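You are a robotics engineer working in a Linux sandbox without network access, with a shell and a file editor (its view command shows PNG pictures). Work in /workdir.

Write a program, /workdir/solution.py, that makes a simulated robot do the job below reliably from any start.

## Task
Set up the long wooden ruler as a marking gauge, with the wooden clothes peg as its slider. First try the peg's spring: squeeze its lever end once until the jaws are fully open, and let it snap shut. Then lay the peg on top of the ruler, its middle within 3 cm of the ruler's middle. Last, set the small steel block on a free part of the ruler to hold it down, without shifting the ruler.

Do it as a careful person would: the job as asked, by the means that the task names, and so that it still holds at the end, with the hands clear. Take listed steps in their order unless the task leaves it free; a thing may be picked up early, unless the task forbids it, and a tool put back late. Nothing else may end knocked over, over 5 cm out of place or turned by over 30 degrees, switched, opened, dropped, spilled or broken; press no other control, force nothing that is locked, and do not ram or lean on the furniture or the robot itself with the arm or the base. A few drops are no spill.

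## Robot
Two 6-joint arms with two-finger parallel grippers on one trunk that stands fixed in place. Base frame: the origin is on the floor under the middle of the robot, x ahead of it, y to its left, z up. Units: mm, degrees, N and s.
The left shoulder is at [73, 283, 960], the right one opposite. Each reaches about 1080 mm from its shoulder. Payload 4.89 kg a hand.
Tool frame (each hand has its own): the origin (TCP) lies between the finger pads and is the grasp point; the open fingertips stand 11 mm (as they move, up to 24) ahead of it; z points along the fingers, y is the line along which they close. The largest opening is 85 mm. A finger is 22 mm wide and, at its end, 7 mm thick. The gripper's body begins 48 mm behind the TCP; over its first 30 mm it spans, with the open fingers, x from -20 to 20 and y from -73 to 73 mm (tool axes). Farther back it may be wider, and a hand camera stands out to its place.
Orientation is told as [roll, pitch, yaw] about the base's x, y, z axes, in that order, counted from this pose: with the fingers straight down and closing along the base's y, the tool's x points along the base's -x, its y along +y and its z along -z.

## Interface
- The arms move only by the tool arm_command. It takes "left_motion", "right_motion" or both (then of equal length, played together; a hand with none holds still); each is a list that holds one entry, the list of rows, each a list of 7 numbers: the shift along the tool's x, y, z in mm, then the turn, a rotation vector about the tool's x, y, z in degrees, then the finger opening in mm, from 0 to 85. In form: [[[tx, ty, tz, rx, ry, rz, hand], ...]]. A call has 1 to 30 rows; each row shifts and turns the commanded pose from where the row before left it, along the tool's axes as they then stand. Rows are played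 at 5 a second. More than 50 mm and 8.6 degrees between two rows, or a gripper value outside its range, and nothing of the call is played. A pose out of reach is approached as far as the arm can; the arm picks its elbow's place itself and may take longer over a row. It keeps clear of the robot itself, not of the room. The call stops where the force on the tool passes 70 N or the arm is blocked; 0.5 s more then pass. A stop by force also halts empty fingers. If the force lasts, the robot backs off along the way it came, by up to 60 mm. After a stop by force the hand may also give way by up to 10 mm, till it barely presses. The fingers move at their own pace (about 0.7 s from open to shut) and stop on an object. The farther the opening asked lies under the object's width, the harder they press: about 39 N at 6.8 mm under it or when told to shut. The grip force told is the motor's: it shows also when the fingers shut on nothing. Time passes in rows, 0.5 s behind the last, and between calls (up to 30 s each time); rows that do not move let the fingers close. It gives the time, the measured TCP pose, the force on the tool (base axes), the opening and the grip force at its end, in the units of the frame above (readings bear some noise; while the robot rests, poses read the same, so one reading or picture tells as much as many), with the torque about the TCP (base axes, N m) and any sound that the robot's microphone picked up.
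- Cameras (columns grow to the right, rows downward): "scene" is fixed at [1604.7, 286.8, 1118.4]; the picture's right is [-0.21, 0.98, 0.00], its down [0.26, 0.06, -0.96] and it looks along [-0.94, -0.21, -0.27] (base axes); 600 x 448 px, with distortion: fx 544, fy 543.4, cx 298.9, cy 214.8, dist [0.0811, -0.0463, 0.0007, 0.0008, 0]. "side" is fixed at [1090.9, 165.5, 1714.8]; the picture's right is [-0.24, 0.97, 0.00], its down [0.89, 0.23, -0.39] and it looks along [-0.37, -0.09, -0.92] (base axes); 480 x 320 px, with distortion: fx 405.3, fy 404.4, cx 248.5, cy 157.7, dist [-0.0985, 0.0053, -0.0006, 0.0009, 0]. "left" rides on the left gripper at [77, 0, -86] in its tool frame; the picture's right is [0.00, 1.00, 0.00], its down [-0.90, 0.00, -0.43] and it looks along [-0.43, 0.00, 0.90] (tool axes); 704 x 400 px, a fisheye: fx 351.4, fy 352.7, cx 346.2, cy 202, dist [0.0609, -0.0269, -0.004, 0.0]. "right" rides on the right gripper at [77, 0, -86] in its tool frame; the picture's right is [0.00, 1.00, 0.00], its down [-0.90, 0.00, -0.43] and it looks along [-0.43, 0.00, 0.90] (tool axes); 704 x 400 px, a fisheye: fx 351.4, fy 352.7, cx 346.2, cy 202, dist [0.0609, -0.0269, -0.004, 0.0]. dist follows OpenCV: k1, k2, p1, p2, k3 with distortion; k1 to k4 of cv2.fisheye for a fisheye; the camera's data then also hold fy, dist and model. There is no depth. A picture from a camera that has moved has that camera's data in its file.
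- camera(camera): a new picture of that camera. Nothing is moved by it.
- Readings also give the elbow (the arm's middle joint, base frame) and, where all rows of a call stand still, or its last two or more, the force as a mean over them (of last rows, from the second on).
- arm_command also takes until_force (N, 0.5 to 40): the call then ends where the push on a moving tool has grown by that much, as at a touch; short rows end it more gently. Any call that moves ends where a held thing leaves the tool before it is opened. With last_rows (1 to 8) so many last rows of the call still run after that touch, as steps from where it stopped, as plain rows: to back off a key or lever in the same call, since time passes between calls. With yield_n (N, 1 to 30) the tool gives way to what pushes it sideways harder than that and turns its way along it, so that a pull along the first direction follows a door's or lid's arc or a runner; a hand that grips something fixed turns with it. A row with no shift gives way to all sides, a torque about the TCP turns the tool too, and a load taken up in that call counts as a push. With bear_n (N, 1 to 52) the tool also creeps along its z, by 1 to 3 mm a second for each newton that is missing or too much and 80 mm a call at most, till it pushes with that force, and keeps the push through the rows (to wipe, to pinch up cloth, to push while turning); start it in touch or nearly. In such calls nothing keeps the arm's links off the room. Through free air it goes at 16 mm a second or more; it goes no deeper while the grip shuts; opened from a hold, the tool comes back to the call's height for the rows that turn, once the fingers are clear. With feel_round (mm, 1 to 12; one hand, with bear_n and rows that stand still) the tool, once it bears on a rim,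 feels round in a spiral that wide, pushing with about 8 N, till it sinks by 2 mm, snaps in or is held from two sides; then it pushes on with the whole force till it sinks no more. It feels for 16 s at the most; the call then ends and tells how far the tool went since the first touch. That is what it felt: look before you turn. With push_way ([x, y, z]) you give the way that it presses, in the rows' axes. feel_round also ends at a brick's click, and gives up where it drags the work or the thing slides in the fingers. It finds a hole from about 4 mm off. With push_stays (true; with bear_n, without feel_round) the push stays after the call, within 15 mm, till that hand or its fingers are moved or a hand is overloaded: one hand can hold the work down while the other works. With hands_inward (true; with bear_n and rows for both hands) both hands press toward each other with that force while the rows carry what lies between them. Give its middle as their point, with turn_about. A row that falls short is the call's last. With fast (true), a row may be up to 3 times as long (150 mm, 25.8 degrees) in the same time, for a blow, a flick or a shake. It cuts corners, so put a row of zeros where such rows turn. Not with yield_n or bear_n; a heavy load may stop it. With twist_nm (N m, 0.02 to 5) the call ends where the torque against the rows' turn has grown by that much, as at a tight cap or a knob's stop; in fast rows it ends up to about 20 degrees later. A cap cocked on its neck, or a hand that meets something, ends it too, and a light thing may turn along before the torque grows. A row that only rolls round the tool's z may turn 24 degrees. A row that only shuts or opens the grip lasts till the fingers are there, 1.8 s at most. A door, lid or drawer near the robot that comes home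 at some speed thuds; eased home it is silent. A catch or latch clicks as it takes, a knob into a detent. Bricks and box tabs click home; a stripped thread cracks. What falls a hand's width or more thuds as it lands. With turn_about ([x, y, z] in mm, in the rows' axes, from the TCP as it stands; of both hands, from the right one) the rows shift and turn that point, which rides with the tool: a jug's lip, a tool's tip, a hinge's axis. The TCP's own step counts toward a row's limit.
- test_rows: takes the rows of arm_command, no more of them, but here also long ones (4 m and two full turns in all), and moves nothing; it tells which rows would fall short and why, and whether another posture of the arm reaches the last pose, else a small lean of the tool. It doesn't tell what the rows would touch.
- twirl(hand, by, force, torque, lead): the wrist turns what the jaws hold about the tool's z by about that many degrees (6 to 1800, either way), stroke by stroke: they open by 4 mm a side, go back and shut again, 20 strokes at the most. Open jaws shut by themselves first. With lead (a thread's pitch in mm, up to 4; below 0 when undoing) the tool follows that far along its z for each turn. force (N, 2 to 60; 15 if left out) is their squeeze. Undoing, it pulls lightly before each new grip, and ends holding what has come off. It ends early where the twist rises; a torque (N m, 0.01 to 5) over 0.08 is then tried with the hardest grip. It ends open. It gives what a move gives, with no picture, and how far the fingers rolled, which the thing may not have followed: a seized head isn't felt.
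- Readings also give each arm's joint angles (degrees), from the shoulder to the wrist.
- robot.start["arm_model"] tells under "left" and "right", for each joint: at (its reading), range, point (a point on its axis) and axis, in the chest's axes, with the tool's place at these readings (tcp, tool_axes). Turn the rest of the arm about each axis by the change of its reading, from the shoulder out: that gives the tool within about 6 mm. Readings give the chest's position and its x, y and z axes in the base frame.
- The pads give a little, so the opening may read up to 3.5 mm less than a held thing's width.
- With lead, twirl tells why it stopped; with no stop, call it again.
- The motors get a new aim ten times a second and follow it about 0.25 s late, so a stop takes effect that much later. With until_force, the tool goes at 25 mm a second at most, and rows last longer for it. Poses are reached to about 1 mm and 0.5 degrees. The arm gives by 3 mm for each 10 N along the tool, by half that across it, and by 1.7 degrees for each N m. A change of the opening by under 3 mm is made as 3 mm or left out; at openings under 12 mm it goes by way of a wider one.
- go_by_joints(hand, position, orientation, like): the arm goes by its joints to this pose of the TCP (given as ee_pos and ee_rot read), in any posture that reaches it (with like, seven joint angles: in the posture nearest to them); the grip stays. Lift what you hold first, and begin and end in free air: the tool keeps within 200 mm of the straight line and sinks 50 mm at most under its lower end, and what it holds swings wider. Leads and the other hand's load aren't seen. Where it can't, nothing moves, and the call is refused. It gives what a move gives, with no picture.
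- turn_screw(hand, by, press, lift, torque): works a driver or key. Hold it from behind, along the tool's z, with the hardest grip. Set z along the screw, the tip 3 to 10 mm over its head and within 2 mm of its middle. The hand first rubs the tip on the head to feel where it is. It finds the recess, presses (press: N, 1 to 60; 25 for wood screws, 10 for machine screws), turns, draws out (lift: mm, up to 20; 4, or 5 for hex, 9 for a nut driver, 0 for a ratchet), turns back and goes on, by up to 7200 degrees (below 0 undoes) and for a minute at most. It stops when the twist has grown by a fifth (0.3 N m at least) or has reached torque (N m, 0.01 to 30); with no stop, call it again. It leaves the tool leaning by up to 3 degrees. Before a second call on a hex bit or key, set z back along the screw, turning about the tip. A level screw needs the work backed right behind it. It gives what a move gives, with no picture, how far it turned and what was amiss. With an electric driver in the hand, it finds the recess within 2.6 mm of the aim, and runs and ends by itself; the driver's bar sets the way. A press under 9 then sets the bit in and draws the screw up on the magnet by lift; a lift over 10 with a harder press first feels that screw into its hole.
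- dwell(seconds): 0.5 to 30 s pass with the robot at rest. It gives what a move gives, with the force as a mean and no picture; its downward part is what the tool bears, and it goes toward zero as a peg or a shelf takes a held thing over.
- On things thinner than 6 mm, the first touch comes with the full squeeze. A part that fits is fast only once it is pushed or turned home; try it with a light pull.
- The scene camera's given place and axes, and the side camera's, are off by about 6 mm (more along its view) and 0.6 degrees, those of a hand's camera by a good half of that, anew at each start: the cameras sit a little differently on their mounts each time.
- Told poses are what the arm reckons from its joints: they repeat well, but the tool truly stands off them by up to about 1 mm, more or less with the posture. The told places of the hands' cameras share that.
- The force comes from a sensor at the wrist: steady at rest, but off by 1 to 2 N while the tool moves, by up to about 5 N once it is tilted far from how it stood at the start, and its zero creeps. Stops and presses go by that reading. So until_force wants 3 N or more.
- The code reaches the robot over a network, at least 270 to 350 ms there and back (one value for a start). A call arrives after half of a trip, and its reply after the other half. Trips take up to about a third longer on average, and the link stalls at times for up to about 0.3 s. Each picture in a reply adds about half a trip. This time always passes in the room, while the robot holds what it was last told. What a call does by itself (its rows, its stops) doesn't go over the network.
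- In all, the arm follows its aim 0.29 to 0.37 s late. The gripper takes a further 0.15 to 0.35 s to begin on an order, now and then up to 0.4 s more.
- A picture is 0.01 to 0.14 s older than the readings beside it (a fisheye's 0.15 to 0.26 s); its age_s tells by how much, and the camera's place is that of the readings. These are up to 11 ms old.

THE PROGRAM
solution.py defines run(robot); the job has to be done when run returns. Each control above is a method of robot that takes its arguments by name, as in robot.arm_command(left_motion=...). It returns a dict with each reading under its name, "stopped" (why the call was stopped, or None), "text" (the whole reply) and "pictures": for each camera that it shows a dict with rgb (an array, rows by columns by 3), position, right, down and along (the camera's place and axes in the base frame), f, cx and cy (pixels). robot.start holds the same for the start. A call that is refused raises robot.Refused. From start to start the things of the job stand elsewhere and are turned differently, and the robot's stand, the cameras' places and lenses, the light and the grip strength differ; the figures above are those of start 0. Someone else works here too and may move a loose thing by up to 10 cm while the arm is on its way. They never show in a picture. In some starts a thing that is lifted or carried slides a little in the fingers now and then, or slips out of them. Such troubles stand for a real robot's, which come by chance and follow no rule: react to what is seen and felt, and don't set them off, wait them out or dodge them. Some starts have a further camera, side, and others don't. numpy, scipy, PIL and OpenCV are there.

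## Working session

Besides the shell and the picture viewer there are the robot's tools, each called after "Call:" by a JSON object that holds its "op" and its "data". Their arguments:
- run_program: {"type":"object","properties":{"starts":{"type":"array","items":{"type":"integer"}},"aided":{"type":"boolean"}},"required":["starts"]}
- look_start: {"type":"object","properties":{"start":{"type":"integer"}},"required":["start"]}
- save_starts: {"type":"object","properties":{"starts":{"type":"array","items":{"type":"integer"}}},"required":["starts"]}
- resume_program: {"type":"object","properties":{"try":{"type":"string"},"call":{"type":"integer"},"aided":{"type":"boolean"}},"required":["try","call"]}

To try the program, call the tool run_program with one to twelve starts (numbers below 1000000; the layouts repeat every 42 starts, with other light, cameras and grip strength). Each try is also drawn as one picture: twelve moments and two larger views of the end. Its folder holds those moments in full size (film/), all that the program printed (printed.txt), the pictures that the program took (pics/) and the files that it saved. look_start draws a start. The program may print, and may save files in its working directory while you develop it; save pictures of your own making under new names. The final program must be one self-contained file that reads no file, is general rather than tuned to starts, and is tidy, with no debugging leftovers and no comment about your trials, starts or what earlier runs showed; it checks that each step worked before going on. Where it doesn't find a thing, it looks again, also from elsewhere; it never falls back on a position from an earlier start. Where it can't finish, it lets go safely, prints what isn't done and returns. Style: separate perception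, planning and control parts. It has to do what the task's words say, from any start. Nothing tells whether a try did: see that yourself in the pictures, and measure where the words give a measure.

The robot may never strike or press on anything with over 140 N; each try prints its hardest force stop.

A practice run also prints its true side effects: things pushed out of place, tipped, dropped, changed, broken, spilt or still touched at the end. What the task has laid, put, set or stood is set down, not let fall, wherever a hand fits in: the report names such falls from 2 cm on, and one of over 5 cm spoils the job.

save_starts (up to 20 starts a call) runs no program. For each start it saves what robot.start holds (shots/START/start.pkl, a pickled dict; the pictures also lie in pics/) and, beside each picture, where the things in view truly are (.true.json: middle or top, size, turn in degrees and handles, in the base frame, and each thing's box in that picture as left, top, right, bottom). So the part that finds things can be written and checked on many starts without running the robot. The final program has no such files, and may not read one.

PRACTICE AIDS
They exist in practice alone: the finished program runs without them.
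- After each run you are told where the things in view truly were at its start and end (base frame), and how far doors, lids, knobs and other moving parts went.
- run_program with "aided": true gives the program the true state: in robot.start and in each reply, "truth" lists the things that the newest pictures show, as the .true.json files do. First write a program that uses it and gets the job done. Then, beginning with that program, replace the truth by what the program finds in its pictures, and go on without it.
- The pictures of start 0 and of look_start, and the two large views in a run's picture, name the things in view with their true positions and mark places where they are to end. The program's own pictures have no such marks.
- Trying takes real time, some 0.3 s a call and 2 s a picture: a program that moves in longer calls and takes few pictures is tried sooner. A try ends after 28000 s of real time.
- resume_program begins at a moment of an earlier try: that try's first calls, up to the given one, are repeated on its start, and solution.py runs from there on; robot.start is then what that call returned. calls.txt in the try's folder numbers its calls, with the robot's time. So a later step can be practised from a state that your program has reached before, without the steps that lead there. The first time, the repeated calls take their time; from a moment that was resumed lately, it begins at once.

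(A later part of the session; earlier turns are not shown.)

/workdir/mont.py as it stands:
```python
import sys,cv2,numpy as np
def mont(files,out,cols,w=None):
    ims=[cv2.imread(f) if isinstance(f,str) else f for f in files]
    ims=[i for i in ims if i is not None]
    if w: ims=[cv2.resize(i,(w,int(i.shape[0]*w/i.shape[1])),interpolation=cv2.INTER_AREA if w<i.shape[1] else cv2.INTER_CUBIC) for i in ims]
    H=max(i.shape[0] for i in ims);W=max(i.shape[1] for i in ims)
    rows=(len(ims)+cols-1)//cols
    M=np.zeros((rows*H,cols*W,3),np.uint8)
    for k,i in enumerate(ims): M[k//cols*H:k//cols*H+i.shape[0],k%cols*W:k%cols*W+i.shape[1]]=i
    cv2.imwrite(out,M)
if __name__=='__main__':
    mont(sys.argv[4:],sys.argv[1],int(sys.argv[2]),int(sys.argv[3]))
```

View /workdir/v/side.png

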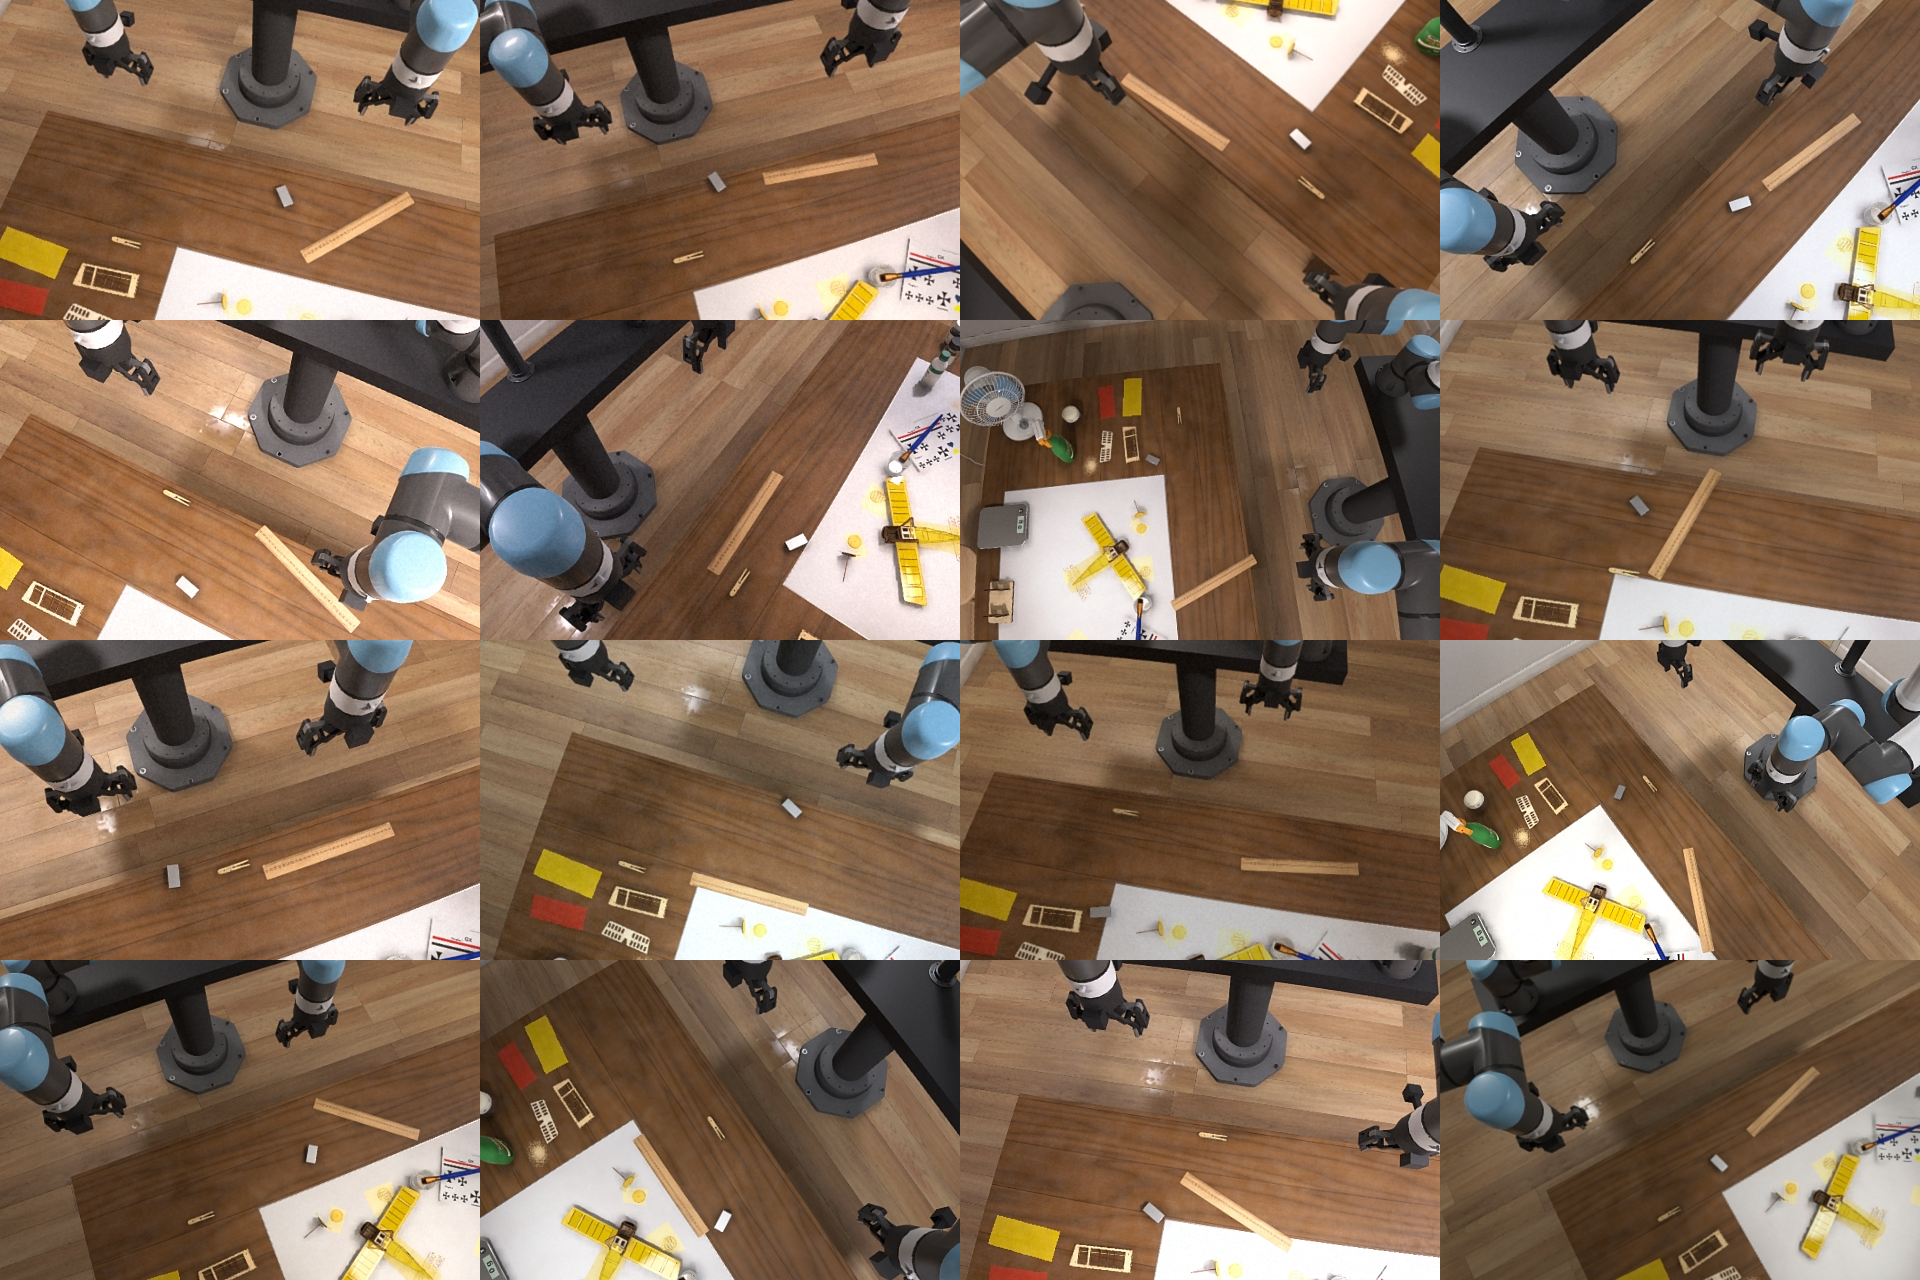

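View /workdir/v/scene.png

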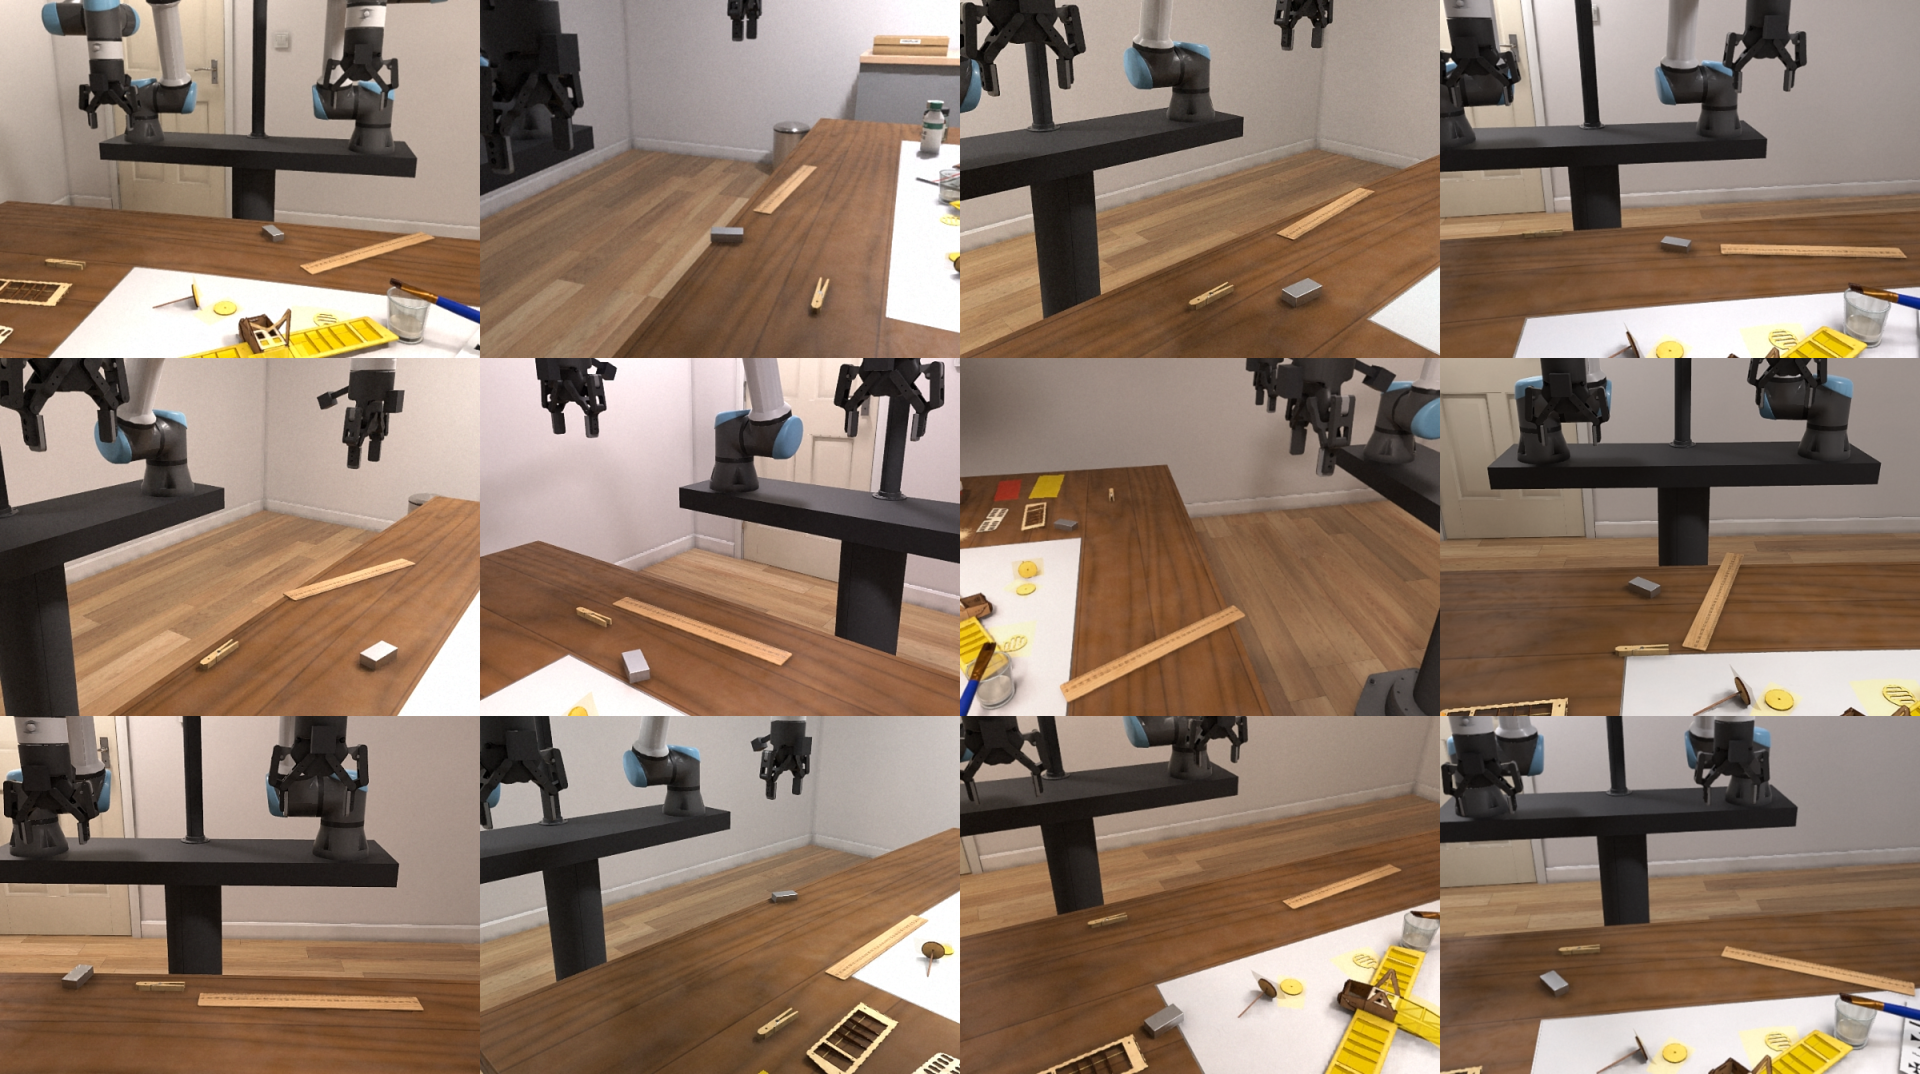

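```bash
cd /workdir; cat > summ.py <<'E'
import pickle,json,glob,sys,os
for d in sorted(glob.glob('shots/*'),key=lambda x:int(x.split('/')[1])):
    if int(d.split('/')[1])<int(sys.argv[1]): continue
    s=pickle.load(open(d+'/start.pkl','rb'))
    T={}
    for f in glob.glob(d+'/pics/*.true.json'):
        for t in json.load(open(f))['things']:
            T.setdefault(t['name'],t)
    print(d,len(s['pictures']),*[f"{n[:5]} {[int(v) for v in T[n]['centre']]} {T[n]['yaw']:.0f} {[int(v) for v in T[n]['size']]}" for n in ('clothes peg','ruler','steel block') if n in T],s['pictures']['left']['f'])
E
python3 summ.py 20;  python3 mont.py v/side.png 5 384 shots/{20..39}/pics/000_side.png
```

```text
shots/20 4 cloth [961, -192, 764] -90 [72, 6, 9] ruler [820, 98, 761] 8 [312, 34, 3] steel [1010, -75, 767] 23 [25, 50, 15] 351.4
shots/21 4 cloth [1013, -221, 764] -90 [72, 6, 9] ruler [841, 369, 761] 45 [312, 34, 3] steel [1022, -87, 767] -49 [25, 50, 15] 351.4
shots/22 4 cloth [889, 18, 764] -90 [72, 6, 9] ruler [871, 370, 761] -103 [312, 34, 3] steel [852, -115, 767] -173 [25, 50, 15] 351.4
shots/23 4 cloth [806, -289, 764] -90 [72, 6, 9] ruler [710, 165, 761] -68 [312, 34, 3] steel [940, -130, 767] 173 [25, 50, 15] 351.4
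shots/24 4 cloth [699, -297, 764] -90 [72, 6, 9] ruler [696, 225, 761] 85 [312, 34, 3] steel [712, 28, 767] 59 [25, 50, 15] 351.4
shots/25 4 cloth [837, -339, 764] -90 [72, 6, 9] ruler [817, 168, 761] -112 [312, 34, 3] steel [948, -58, 767] -50 [25, 50, 15] 351.4
shots/26 4 cloth [905, 106, 764] -90 [72, 6, 9] ruler [818, 403, 761] 85 [312, 34, 3] steel [835, 90, 767] 37 [25, 50, 15] 351.4
shots/27 4 cloth [881, -87, 764] -90 [72, 6, 9] ruler [785, 327, 761] 70 [312, 34, 3] steel [678, 65, 767] -125 [25, 50, 15] 351.4
shots/28 4 cloth [743, 101, 764] -90 [72, 6, 9] ruler [768, 349, 761] -106 [312, 34, 3] steel [933, -84, 767] 84 [25, 50, 15] 351.4
shots/29 4 cloth [966, -108, 764] -90 [72, 6, 9] ruler [744, 67, 761] 82 [312, 34, 3] steel [911, 62, 767] 0 [25, 50, 15] 351.4
shots/30 4 cloth [812, 19, 764] -90 [72, 6, 9] ruler [769, 283, 761] 121 [312, 34, 3] steel [925, -72, 767] 149 [25, 50, 15] 351.4
shots/31 4 cloth [768, 130, 764] -90 [72, 6, 9] ruler [834, 394, 761] -53 [312, 34, 3] steel [962, -108, 767] 49 [25, 50, 15] 351.4
shots/32 4 cloth [775, -301, 764] -90 [72, 6, 9] ruler [795, 114, 761] 84 [312, 34, 3] steel [1012, 137, 767] 72 [25, 50, 15] 351.4
shots/33 4 cloth [929, -20, 764] -90 [72, 6, 9] ruler [877, 307, 761] -67 [312, 34, 3] steel [781, 8, 767] -126 [25, 50, 15] 351.4
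shots/34 4 cloth [705, 104, 764] -90 [72, 6, 9] ruler [827, 154, 761] -64 [312, 34, 3] steel [881, -133, 767] -122 [25, 50, 15] 351.4
shots/35 4 cloth [898, -100, 764] -90 [72, 6, 9] ruler [808, 200, 761] -96 [312, 34, 3] steel [802, -111, 767] 41 [25, 50, 15] 351.4
shots/36 4 cloth [723, -244, 764] -90 [72, 6, 9] ruler [955, 188, 761] -97 [312, 34, 3] steel [891, -85, 767] 3 [25, 50, 15] 351.4
shots/37 4 cloth [979, -91, 764] -90 [72, 6, 9] ruler [925, 269, 761] 50 [312, 34, 3] steel [956, 17, 767] -147 [25, 50, 15] 351.4
shots/38 4 cloth [780, -199, 764] -90 [72, 6, 9] ruler [688, 59, 761] -87 [312, 34, 3] steel [756, 129, 767] -58 [25, 50, 15] 351.4
shots/39 4 cloth [902, 86, 764] -90 [72, 6, 9] ruler [866, 315, 761] -38 [312, 34, 3] steel [1012, 13, 767] -108 [25, 50, 15] 351.4
```

View /workdir/v/side.png

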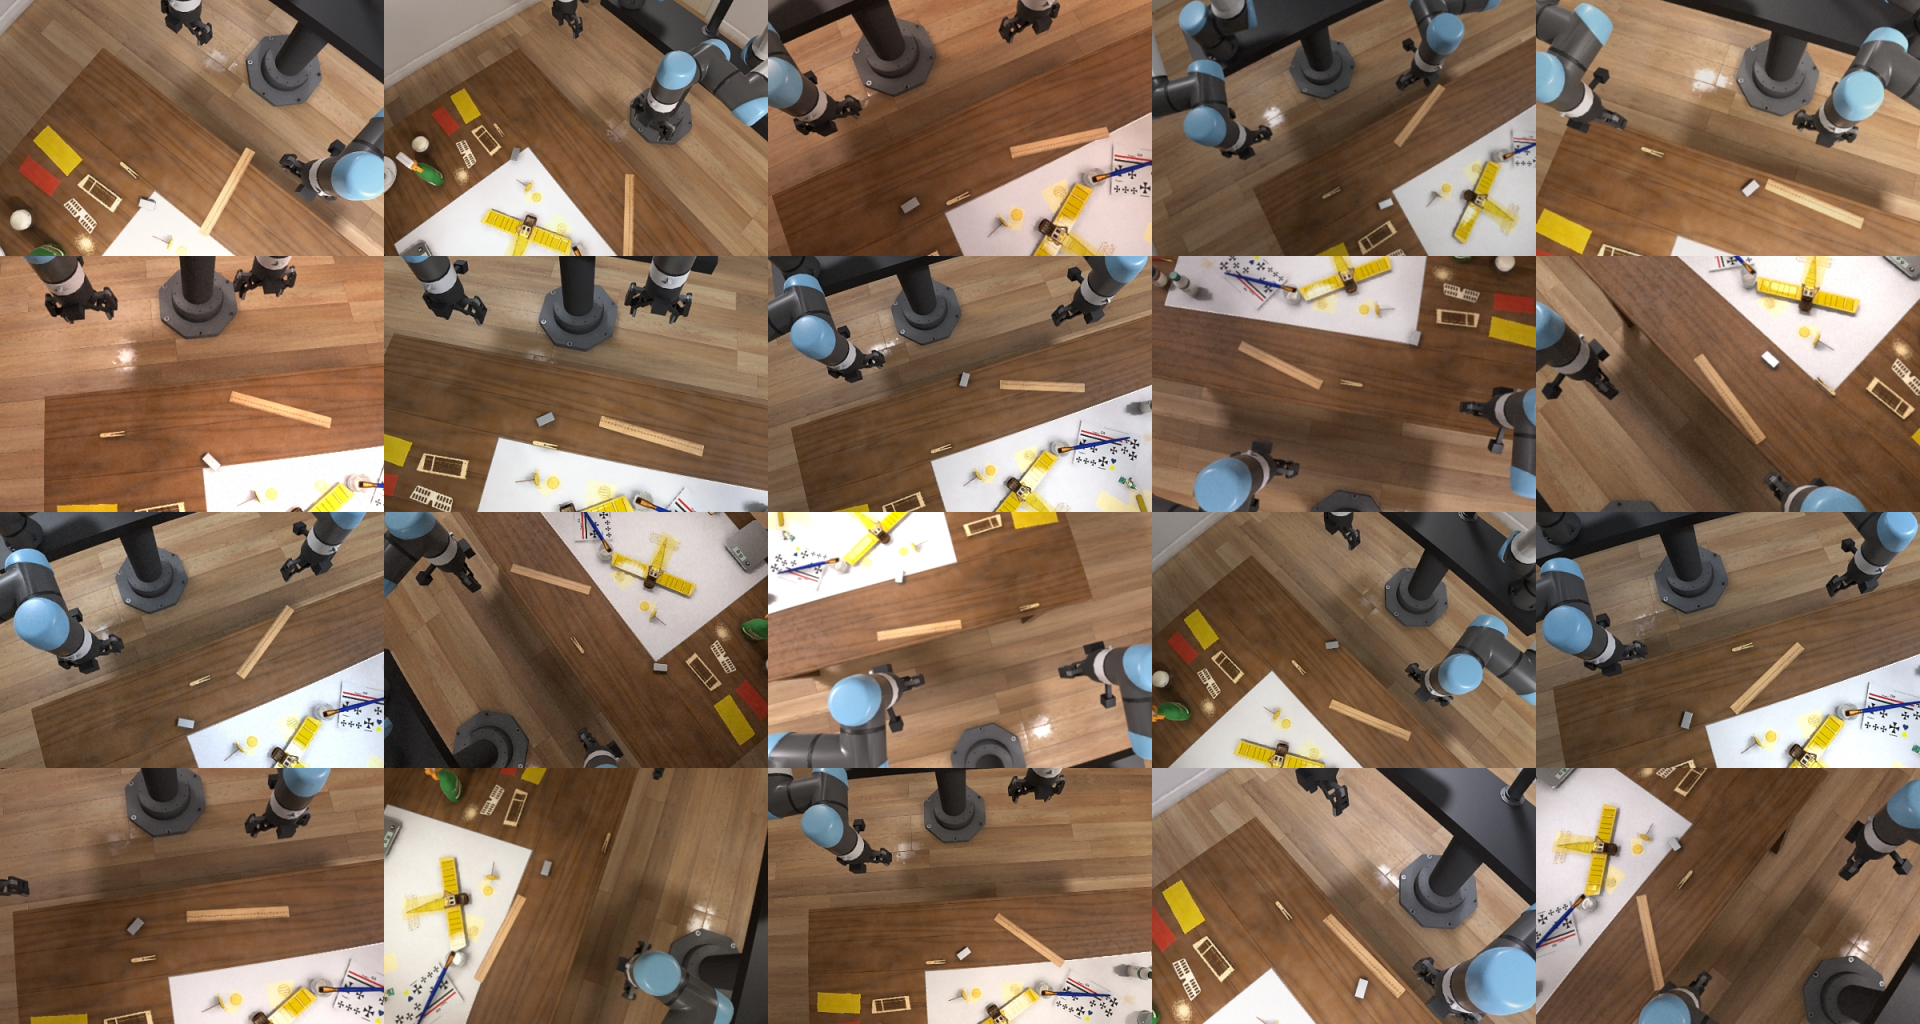

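Call:
{"op": "save_starts", "data": {"starts": [40,41,42,43,51,60,84,1009,50009,999999]}}

```text
shots/40: start.pkl, pics/000_scene.true.json, pics/000_right.true.json, pics/000_left.true.json, pics/000_side.true.json
shots/41: start.pkl, pics/000_scene.true.json, pics/000_right.true.json, pics/000_left.true.json, pics/000_side.true.json
shots/42: start.pkl, pics/000_scene.true.json, pics/000_right.true.json, pics/000_left.true.json, pics/000_side.true.json
shots/43: start.pkl, pics/000_scene.true.json, pics/000_right.true.json, pics/000_left.true.json, pics/000_side.true.json
shots/51: start.pkl, pics/000_scene.true.json, pics/000_right.true.json, pics/000_left.true.json, pics/000_side.true.json
shots/60: start.pkl, pics/000_scene.true.json, pics/000_right.true.json, pics/000_left.true.json, pics/000_side.true.json
shots/84: start.pkl, pics/000_scene.true.json, pics/000_right.true.json, pics/000_left.true.json, pics/000_side.true.json
shots/1009: start.pkl, pics/000_scene.true.json, pics/000_right.true.json, pics/000_left.true.json, pics/000_side.true.json
shots/50009: start.pkl, pics/000_scene.true.json, pics/000_right.true.json, pics/000_left.true.json, pics/000_side.true.json
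shots/999999: start.pkl, pics/000_scene.true.json, pics/000_right.true.json, pics/000_left.true.json, pics/000_side.true.json
```

```bash
cd /workdir; python3 summ.py 40; cat > reach.py <<'E'
import pickle,json,glob,numpy as np
from scipy.spatial.transform import Rotation as Rot
def truth(k):
    T={}
    for f in glob.glob(f'shots/{k}/pics/*.true.json'):
        for t in json.load(open(f))['things']: T.setdefault(t['name'],t)
    return T
def ext(hand,p,z):
    s=1 if hand=='left' else -1
    B=np.array([60,420*s,960.]);W=p-242*z-B
    r=np.hypot(*W[:2]);a=np.arctan2(W[1],W[0])+s*np.arcsin(134/r)
    e=np.array([np.cos(a),np.sin(a),0]);n=np.array([-e[1],e[0],0])
    u=np.cross(z,n);u/=np.linalg.norm(u)
    Q=W-100*u
    return np.hypot(Q@e,Q[2])
def mintilt(hand,c,az,lim=808):
    for t in range(0,80):
        z=np.array([np.cos(az)*np.sin(np.radians(t)),np.sin(az)*np.sin(np.radians(t)),-np.cos(np.radians(t))])
        tip=np.array([c[0],c[1],761+11*np.sin(np.radians(t))])
        if ext(hand,tip-22*z,z)<lim: return t
    return 99
if __name__=='__main__':
  for k in range(42):
    T=truth(k);o=f'{k:2d} '
    for n in ('clothes peg','ruler','steel block'):
        c=T[n]['centre'];o+=f" | {n[:5]} {c[0]:5.0f}{c[1]:5.0f}"
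        for h in('left','right'):
            az=np.arctan2(c[1]-(420 if h=='left' else -420),c[0]-60)
            y=np.radians(T[n]['yaw'])
            o+=f" {h[0]}:{mintilt(h,c,az):2d}/{min(mintilt(h,c,y+i*np.pi) for i in range(2)):2d}/{min(mintilt(h,c,y+np.pi/2+i*np.pi) for i in range(2)):2d}"
    print(o)
E
python3 reach.py
```

```text
shots/40 4 cloth [978, 13, 764] -90 [72, 6, 9] ruler [825, 299, 761] -142 [312, 34, 3] steel [915, 94, 767] -53 [25, 50, 15] 351.4
shots/41 4 cloth [967, -265, 764] -90 [72, 6, 9] ruler [926, 366, 761] -118 [312, 34, 3] steel [857, 82, 767] 158 [25, 50, 15] 351.4
shots/42 4 cloth [983, -153, 764] -90 [72, 6, 9] ruler [810, 375, 761] 132 [312, 34, 3] steel [783, 184, 767] 125 [25, 50, 15] 351.4
shots/43 4 cloth [881, -25, 764] -90 [72, 6, 9] ruler [757, 366, 761] 85 [312, 34, 3] steel [720, 91, 767] -73 [25, 50, 15] 351.4
shots/51 4 cloth [1046, -263, 764] -90 [72, 6, 9] ruler [1026, 50, 761] -88 [312, 34, 3] steel [779, 92, 767] 152 [25, 50, 15] 351.4
shots/60 4 cloth [888, -341, 764] -90 [72, 6, 9] ruler [919, 274, 761] 108 [312, 34, 3] steel [1059, -136, 767] -24 [25, 50, 15] 351.4
shots/84 4 cloth [983, -153, 764] -90 [72, 6, 9] ruler [810, 375, 761] 132 [312, 34, 3] steel [783, 184, 767] 125 [25, 50, 15] 351.4
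shots/1009 4 cloth [881, -25, 764] -90 [72, 6, 9] ruler [757, 366, 761] 85 [312, 34, 3] steel [720, 91, 767] -73 [25, 50, 15] 351.4
shots/50009 4 cloth [966, -108, 764] -90 [72, 6, 9] ruler [744, 67, 761] 82 [312, 34, 3] steel [911, 62, 767] 0 [25, 50, 15] 351.4
shots/999999 4 cloth [1013, -221, 764] -90 [72, 6, 9] ruler [841, 369, 761] 45 [312, 34, 3] steel [1022, -87, 767] -49 [25, 50, 15] 351.4
 0  | cloth   983 -153 l:99/99/99 r:10/99/11 | ruler   810  375 l: 0/ 0/ 0 r:99/99/99 | steel   783  184 l: 0/ 0/ 0 r: 6/99/ 6
 1  | cloth   881  -25 l: 4/ 9/ 5 r: 0/ 0/ 0 | ruler   757  366 l: 0/ 0/ 0 r:35/52/99 | steel   720   91 l: 0/ 0/ 0 r: 0/ 0/ 0
 2  | cloth   804 -199 l:12/19/16 r: 0/ 0/ 0 | ruler   740  173 l: 0/ 0/ 0 r: 0/ 0/ 0 | steel   882 -106 l:14/16/36 r: 0/ 0/ 0
 3  | cloth   661  -53 l: 0/ 0/ 0 r: 0/ 0/ 0 | ruler   793  424 l: 0/ 0/ 0 r:99/99/99 | steel   751  192 l: 0/ 0/ 0 r: 2/ 5/ 2
 4  | cloth   677 -126 l: 0/ 0/ 0 r: 0/ 0/ 0 | ruler   716  234 l: 0/ 0/ 0 r: 3/ 3/ 6 | steel   854   -3 l: 0/ 0/ 0 r: 0/ 0/ 0
 5  | cloth   826 -139 l: 8/13/ 9 r: 0/ 0/ 0 | ruler   758    3 l: 0/ 0/ 0 r: 0/ 0/ 0 | steel   888   17 l: 2/ 2/99 r: 5/ 9/ 6
 6  | cloth   937 -364 l:99/99/99 r: 0/ 0/ 0 | ruler   877  256 l: 0/ 0/ 0 r:39/44/99 | steel  1050 -191 l:99/99/99 r:24/37/42
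 7  | cloth   956 -112 l:32/99/43 r: 7/26/ 8 | ruler   808   10 l: 0/ 0/ 0 r: 0/ 0/ 0 | steel   793 -112 l: 0/ 0/ 0 r: 0/ 0/ 0
 8  | cloth   746   45 l: 0/ 0/ 0 r: 0/ 0/ 0 | ruler   780  262 l: 0/ 0/ 0 r:18/27/26 | steel   728  -85 l: 0/ 0/ 0 r: 0/ 0/ 0
 9  | cloth  1046 -263 l:99/99/99 r:20/99/20 | ruler  1026   50 l:30/99/34 r:47/99/99 | steel   779   92 l: 0/ 0/ 0 r: 0/ 0/ 0
10  | cloth   764  -57 l: 0/ 0/ 0 r: 0/ 0/ 0 | ruler   842  435 l: 0/ 0/ 0 r:99/99/99 | steel  1044  -50 l:99/99/99 r:36/36/99
11  | cloth   835  -89 l: 3/ 5/ 4 r: 0/ 0/ 0 | ruler   946  307 l: 0/ 0/ 0 r:99/99/99 | steel   937 -123 l:29/32/99 r: 3/10/ 3
12  | cloth   881 -186 l:26/99/35 r: 0/ 0/ 0 | ruler   790  347 l: 0/ 0/ 0 r:39/39/99 | steel   829  155 l: 0/ 0/ 0 r:10/11/38
13  | cloth   735   11 l: 0/ 0/ 0 r: 0/ 0/ 0 | ruler   921   71 l: 3/ 8/ 4 r:18/49/20 | steel   855  225 l: 0/ 0/ 0 r:27/99/27
14  | cloth   687  -50 l: 0/ 0/ 0 r: 0/ 0/ 0 | ruler   869   35 l: 0/ 0/ 0 r: 3/ 4/ 5 | steel   903 -163 l:27/27/99 r: 0/ 0/ 0
15  | cloth   938 -301 l:99/99/99 r: 0/ 0/ 0 | ruler   814  184 l: 0/ 0/ 0 r:12/30/13 | steel   883  -99 l:13/18/21 r: 0/ 0/ 0
16  | cloth   952 -213 l:99/99/99 r: 1/ 1/ 1 | ruler   839  -57 l: 0/ 0/ 0 r: 0/ 0/ 0 | steel   833 -136 l: 9/30/ 9 r: 0/ 0/ 0
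17  | cloth   935 -273 l:99/99/99 r: 0/ 0/ 0 | ruler   824  332 l: 0/ 0/ 0 r:45/99/49 | steel  1022  -90 l:99/99/99 r:25/25/99
18  | cloth   888 -341 l:99/99/99 r: 0/ 0/ 0 | ruler   919  274 l: 0/ 0/ 0 r:99/99/99 | steel  1059 -136 l:99/99/99 r:31/99/99
19  | cloth   780 -298 l:25/38/42 r: 0/ 0/ 0 | ruler   782   71 l: 0/ 0/ 0 r: 0/ 0/ 0 | steel   885 -196 l:28/99/29 r: 0/ 0/ 0
20  | cloth   961 -192 l:99/99/99 r: 4/15/ 4 | ruler   820   98 l: 0/ 0/ 0 r: 1/ 2/ 3 | steel  1010  -75 l:45/99/99 r:23/23/99
21  | cloth  1013 -221 l:99/99/99 r:13/99/14 | ruler   841  369 l: 0/ 0/ 0 r:99/99/99 | steel  1022  -87 l:99/99/99 r:25/99/27
22  | cloth   889   18 l: 2/ 4/ 2 r: 5/11/ 6 | ruler   871  370 l: 0/ 0/ 0 r:99/99/99 | steel   852 -115 l: 9/12/14 r: 0/ 0/ 0
23  | cloth   806 -289 l:28/48/99 r: 0/ 0/ 0 | ruler   710  165 l: 0/ 0/ 0 r: 0/ 0/ 0 | steel   940 -130 l:31/36/99 r: 3/ 3/ 6
24  | cloth   699 -297 l:10/14/16 r: 0/ 0/ 0 | ruler   696  225 l: 0/ 0/ 0 r: 0/ 0/ 0 | steel   712   28 l: 0/ 0/ 0 r: 0/ 0/ 0
25  | cloth   837 -339 l:99/99/99 r: 0/ 0/ 0 | ruler   817  168 l: 0/ 0/ 0 r:10/11/21 | steel   948  -58 l:22/24/99 r:10/99/11
26  | cloth   905  106 l: 0/ 0/ 0 r:19/42/23 | ruler   818  403 l: 0/ 0/ 0 r:99/99/99 | steel   835   90 l: 0/ 0/ 0 r: 3/ 3/99
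27  | cloth   881  -87 l:11/23/14 r: 0/ 0/ 0 | ruler   785  327 l: 0/ 0/ 0 r:32/36/99 | steel   678   65 l: 0/ 0/ 0 r: 0/ 0/ 0
28  | cloth   743  101 l: 0/ 0/ 0 r: 0/ 0/ 0 | ruler   768  349 l: 0/ 0/ 0 r:33/38/99 | steel   933  -84 l:22/99/25 r: 5/10/ 5
29  | cloth   966 -108 l:35/99/48 r:10/39/10 | ruler   744   67 l: 0/ 0/ 0 r: 0/ 0/ 0 | steel   911   62 l: 2/ 2/ 5 r:14/17/33
30  | cloth   812   19 l: 0/ 0/ 0 r: 0/ 0/ 0 | ruler   769  283 l: 0/ 0/ 0 r:20/99/20 | steel   925  -72 l:19/19/99 r: 4/ 7/ 5
31  | cloth   768  130 l: 0/ 0/ 0 r: 0/ 0/ 0 | ruler   834  394 l: 0/ 0/ 0 r:99/99/99 | steel   962 -108 l:33/99/34 r: 9/10/19
32  | cloth   775 -301 l:24/36/42 r: 0/ 0/ 0 | ruler   795  114 l: 0/ 0/ 0 r: 0/ 0/ 0 | steel  1012  137 l:18/99/18 r:99/99/99
33  | cloth   929  -20 l:14/34/15 r:10/25/11 | ruler   877  307 l: 0/ 0/ 0 r:99/99/99 | steel   781    8 l: 0/ 0/ 0 r: 0/ 0/ 0
34  | cloth   705  104 l: 0/ 0/ 0 r: 0/ 0/ 0 | ruler   827  154 l: 0/ 0/ 0 r:10/99/10 | steel   881 -133 l:17/99/17 r: 0/ 0/ 0
35  | cloth   898 -100 l:16/35/20 r: 0/ 0/ 0 | ruler   808  200 l: 0/ 0/ 0 r:13/18/19 | steel   802 -111 l: 0/ 0/ 0 r: 0/ 0/ 0
36  | cloth   723 -244 l: 5/ 8/ 8 r: 0/ 0/ 0 | ruler   955  188 l: 2/99/ 3 r:53/99/99 | steel   891  -85 l:13/16/25 r: 0/ 0/ 0
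37  | cloth   979  -91 l:36/99/49 r:14/99/15 | ruler   925  269 l: 0/ 0/ 0 r:99/99/99 | steel   956   17 l:16/34/19 r:19/19/99
38  | cloth   780 -199 l: 8/12/10 r: 0/ 0/ 0 | ruler   688   59 l: 0/ 0/ 0 r: 0/ 0/ 0 | steel   756  129 l: 0/ 0/ 0 r: 0/ 0/ 0
39  | cloth   902   86 l: 0/ 0/ 0 r:16/34/19 | ruler   866  315 l: 0/ 0/ 0 r:99/99/99 | steel  1012   13 l:30/99/30 r:34/99/99
40  | cloth   978   13 l:21/99/24 r:24/99/27 | ruler   825  299 l: 0/ 0/ 0 r:35/35/99 | steel   915   94 l: 0/ 0/ 0 r:19/99/19
41  | cloth   967 -265 l:99/99/99 r: 2/ 7/ 2 | ruler   926  366 l: 0/ 0/ 0 r:99/99/99 | steel   857   82 l: 0/ 0/ 0 r: 6/11/ 8
```

```bash
cd /workdir; mkdir -p dev; cat > dev/base.py <<'E'
import numpy as np, pickle
from scipy.spatial.transform import Rotation as Rot
R0=np.diag([-1.,1,-1])
def rot(r,p,y): return Rot.from_euler('xyz',[r,p,y],degrees=True).as_matrix()@R0
class Ctl:
    def __init__(s,robot):
        s.r=robot;s.s=robot.start;s.open={h:s.s[h+'_gripper_width'] for h in('left','right')};s.n=0
    def pose(s,h): return np.array(s.s[h+'_ee_pos']),rot(*s.s[h+'_ee_rot'])
    def rows(s,h,rows,**k):
        s.s=s.r.arm_command(**{h+'_motion':[[list(map(float,r)) for r in rows]]},**k);return s.s
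    def move(s,h,p,R=None,op=None,step=40,**k):
        p0,Ra=s.pose(h);R=Ra if R is None else R;p=np.array(p,float)
        if op is not None: s.open[h]=op
        rv=Rot.from_matrix(Ra.T@R).as_rotvec(degrees=True)
        n=int(max(1,np.ceil(np.linalg.norm(p-p0)/step),np.ceil(np.linalg.norm(rv)/8)))
        rows=[]
        for i in range(n):
            Ri=Ra@Rot.from_rotvec(rv*i/n,degrees=True).as_matrix()
            rows.append([*(Ri.T@(p-p0)/n),*(rv/n),s.open[h]])
        for i in range(0,n,30): s.rows(h,rows[i:i+30],**k)
        return s.s
    def grip(s,h,op,n=1):
        s.open[h]=op;return s.rows(h,[[0,0,0,0,0,0,op]]*n)
    def show(s,h,tag=''):
        print(tag,'t',s.s['time'],s.s[h+'_ee_pos'],s.s[h+'_ee_rot'],'F',s.s[h+'_contact_force'],'w',s.s[h+'_gripper_width'],'gf',s.s[h+'_grip_force'],s.s['stopped'],list(s.s.get('pictures',{})))
    def snap(s,cam,tag):
        r=s.r.camera(camera=cam);d=dict(s.s);d.update(r)
        pickle.dump(d,open(f'{s.n:02d}_{tag}.pkl','wb'));s.n+=1;return r
def T(r): return {t['name']:t for t in r['truth']}
E
cat dev/base.py - > solution.py <<'E'
def run(robot):
    c=Ctl(robot);t=T(robot.start);h='right'
    pg=np.array(t['clothes peg lever']['pivot']);bl=np.array(t['steel block']['centre'])
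    c.move(h,[760,-200,1080],rot(0,10,0));c.show(h,'look');print(c.s['text']);print(list(c.s))
    r=c.snap(h,'look');print(r['text'],list(r))
    c.move(h,[pg[0],pg[1],900],rot(0,0,0));c.show(h,'over');c.snap(h,'peg900')
    c.move(h,[pg[0],pg[1],860],rot(0,0,90));c.show(h,'over');c.snap(h,'peg860y90')
    c.move(h,[pg[0],pg[1]+20,810],rot(0,0,90),op=40);c.show(h,'over');c.snap(h,'peg810y90')
    c.move(h,[pg[0],pg[1]+20,810],rot(0,0,0),op=40)
    c.move(h,[pg[0],pg[1]+20,810],rot(0,0,-90),op=40);c.show(h,'over');c.snap(h,'peg810y-90')
    c.move(h,[bl[0],bl[1],850],rot(0,0,0),op=85);c.show(h,'over');c.snap(h,'block850')
    c.move(h,[780,-330,810],rot(0,0,0))
    for op in (85,60,40,25,12,0):
        c.grip(h,op);c.show(h,'grip')
        c.move(h,[780,-330,760],rot(0,0,0),step=2,until_force=4);c.show(h,f'touch{op}');print(c.s['text'].split('\n')[:3])
        c.s=robot.dwell(seconds=0.5);c.show(h,'dwell')
        c.snap(h,f'touch{op}')
        c.move(h,[780,-330,800],rot(0,0,0));c.show(h,'up')
E
```

```text
(no output)
```

Call:
{"op": "run_program", "data": {"starts": [2], "aided": true}}

```text
start 2: the program crashed; ended at 0 s after 1 calls; force stops 0; side effects: none; picture: runs/004_start2/film.png
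truly, at the start (base frame, mm): clothes peg lever middle [810.0, -203.0, 764.0], turned to -0.0 degrees (shut 0.0, open 14.0); clothes peg middle [804.0, -199.0, 764.0], turned -90.0 degrees; ruler middle [740.0, 173.0, 761.0], turned -84.0 degrees; steel block middle [882.0, -106.0, 767.0], turned -6.0 degrees
truly, at the end (base frame, mm): clothes peg lever middle [810.0, -203.0, 764.0], turned to -0.0 degrees (shut 0.0, open 14.0); clothes peg middle [804.0, -199.0, 764.0], turned -90.0 degrees; ruler middle [740.0, 173.0, 761.0], turned -84.0 degrees; steel block middle [882.0, -106.0, 767.0], turned -6.0 degrees
truly, parts that move: clothes peg lever turns from 0 (shut) to 14 (open) degrees: -0 at the start, -0 to -0 on the way, -0 at the end
Traceback (most recent call last):
  File "solution.py", line 33, in run
    c.move(h,[760,-200,1080],rot(0,10,0));c.show(h,'look');print(c.s['text']);print(list(c.s))
    ~~~~~~^^^^^^^^^^^^^^^^^^^^^^^^^^^^^^^
  File "solution.py", line 20, in move
    for i in range(0,n,30): s.rows(h,rows[i:i+30],**k)
                            ~~~~~~^^^^^^^^^^^^^^^^^^^^
  File "solution.py", line 10, in rows
    s.s=s.r.arm_command(**{h+'_motion':[[list(map(float,r)) for r in rows]]},**k);return s.s
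        ~~~~~~~~~~~~~~~^^^^^^^^^^^^^^^^^^^^^^^^^^^^^^^^^^^^^^^^^^^^^^^^^^^^^^^^^^
Refused: 85.2 is not a number from 0 to 85
```

```bash
cd /workdir; sed -i "s/s.open={h:s.s\[h+'_gripper_width'\]/s.open={h:85./" dev/base.py solution.py; grep -n "s.open={" solution.py
```

```text
7:        s.r=robot;s.s=robot.start;s.open={h:85. for h in('left','right')};s.n=0
```

Call:
{"op": "run_program", "data": {"starts": [2], "aided": true}}

```text
start 2: the program ran to its end; ended at 75 s after 44 calls; force stops 0; side effects: none; picture: runs/005_start2/film.png
truly, at the start (base frame, mm): clothes peg lever middle [810.0, -203.0, 764.0], turned to -0.0 degrees (shut 0.0, open 14.0); clothes peg middle [804.0, -199.0, 764.0], turned -90.0 degrees; ruler middle [740.0, 173.0, 761.0], turned -84.0 degrees; steel block middle [882.0, -106.0, 767.0], turned -6.0 degrees
truly, at the end (base frame, mm): clothes peg lever middle [810.0, -203.0, 764.0], turned to -0.0 degrees (shut 0.0, open 14.0); clothes peg middle [804.0, -199.0, 764.0], turned -90.0 degrees; ruler middle [740.0, 173.0, 761.0], turned -84.0 degrees; steel block middle [882.0, -106.0, 767.0], turned -6.0 degrees; wing tissue middle [1070.0, -425.0, 760.0], its own corners [[1038.0, -335.0, 760.0], [1028.0, -510.0, 760.0], [1102.0, -514.0, 760.0], [1112.0, -339.0, 760.0]], 100% lying open; wing frame middle [1080.0, -220.0, 762.0], turned -86.0 degrees; tail tissue middle [1175.0, -415.0, 760.0], its own corners [[1138.0, -343.0, 760.0], [1151.0, -493.0, 760.0], [1211.0, -487.0, 760.0], [1198.0, -338.0, 760.0]], 100% lying open; tailplane frame middle [1175.0, -220.0, 761.0], turned -95.0 degrees
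truly, parts that move: clothes peg lever turns from 0 (shut) to 14 (open) degrees: -0 at the start, -0 to -0 on the way, -0 at the end
.6, -0.5, 0.2] w 60.0 gf 0.0 None []
grip t 44.9 [780.7, -330.5, 799.6] [0.0, 0.0, 0.0] F [-0.2, 0.1, -0.1] w 40.0 gf 0.1 None []
touch40 t 47.9 [780.5, -330.4, 782.5] [0.0, 0.0, 0.0] F [0.5, -0.2, 1.5] w 40.0 gf 0.3 stopped in row 11 (right hand): the force on the tool changed by as much as was asked; the commanded pose now lies on the row's line, as far along as the tool got []
['time: 47.9', 'left_ee_pos: [620.3, 213.3, 1059.7]', 'left_ee_rot: [0.0, 0.0, 0.0]']
dwell t 49.3 [780.6, -330.4, 782.5] [0.0, 0.0, 0.0] F [0.6, 0.0, 0.7] w 40.0 gf 0.0 None []
up t 51.0 [779.9, -330.0, 799.6] [0.0, 0.0, -0.1] F [0.2, -0.8, -0.7] w 40.0 gf 0.1 None []
grip t 52.8 [779.8, -329.7, 800.0] [0.0, 0.0, 0.0] F [0.2, -0.3, -0.5] w 24.8 gf 0.0 None []
touch25 t 55.8 [779.9, -329.7, 784.1] [0.0, 0.0, 0.0] F [0.0, -0.1, 1.5] w 24.8 gf 0.1 stopped in row 11 (right hand): the force on the tool changed by as much as was asked; the commanded pose now lies on the row's line, as far along as the tool got []
['time: 55.8', 'left_ee_pos: [620.3, 213.3, 1059.6]', 'left_ee_rot: [0.0, 0.0, 0.0]']
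dwell t 57.2 [780.0, -329.7, 784.1] [0.0, 0.0, 0.0] F [0.0, 0.0, 0.5] w 24.8 gf 0.1 None []
up t 59.0 [779.9, -329.7, 799.4] [0.0, 0.0, 0.0] F [0.3, -0.5, 0.1] w 24.8 gf 0.1 None []
grip t 60.6 [779.8, -329.7, 799.6] [0.0, 0.0, 0.0] F [0.4, -0.1, 0.1] w 12.0 gf 0.1 None []
touch12 t 63.5 [780.0, -330.0, 784.4] [0.0, 0.0, 0.0] F [0.0, -0.6, 0.7] w 12.0 gf 0.6 stopped in row 10 (right hand): the force on the tool changed by as much as was asked; the commanded pose now lies on the row's line, as far along as the tool got []
['time: 63.5', 'left_ee_pos: [620.3, 213.3, 1059.7]', 'left_ee_rot: [0.0, 0.0, 0.0]']
dwell t 64.9 [780.0, -330.0, 784.4] [0.0, 0.0, 0.0] F [0.1, -0.8, 0.1] w 12.0 gf 0.1 None []
up t 66.6 [780.1, -330.0, 800.5] [0.0, -0.1, 0.0] F [-0.6, -0.4, -0.5] w 12.0 gf 0.1 None []
grip t 68.4 [780.0, -330.0, 800.4] [0.0, 0.0, 0.0] F [-0.7, -0.5, -0.5] w 0.0 gf 26.0 None []
touch0 t 71.5 [779.9, -330.1, 784.0] [0.0, 0.0, 0.0] F [0.2, -0.6, 0.8] w 0.0 gf 25.3 stopped in row 11 (right hand): the force on the tool changed by as much as was asked; the commanded pose now lies on the row's line, as far along as the tool got []
['time: 71.5', 'left_ee_pos: [620.3, 213.3, 1059.6]', 'left_ee_rot: [0.0, 0.0, 0.0]']
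dwell t 72.9 [779.9, -330.1, 784.0] [0.0, 0.0, 0.0] F [0.1, -1.1, 0.2] w 0.0 gf 25.3 None []
up t 74.6 [779.8, -330.0, 799.4] [0.0, 0.0, 0.0] F [0.1, -0.1, -1.0] w 0.0 gf 25.2 None []
```

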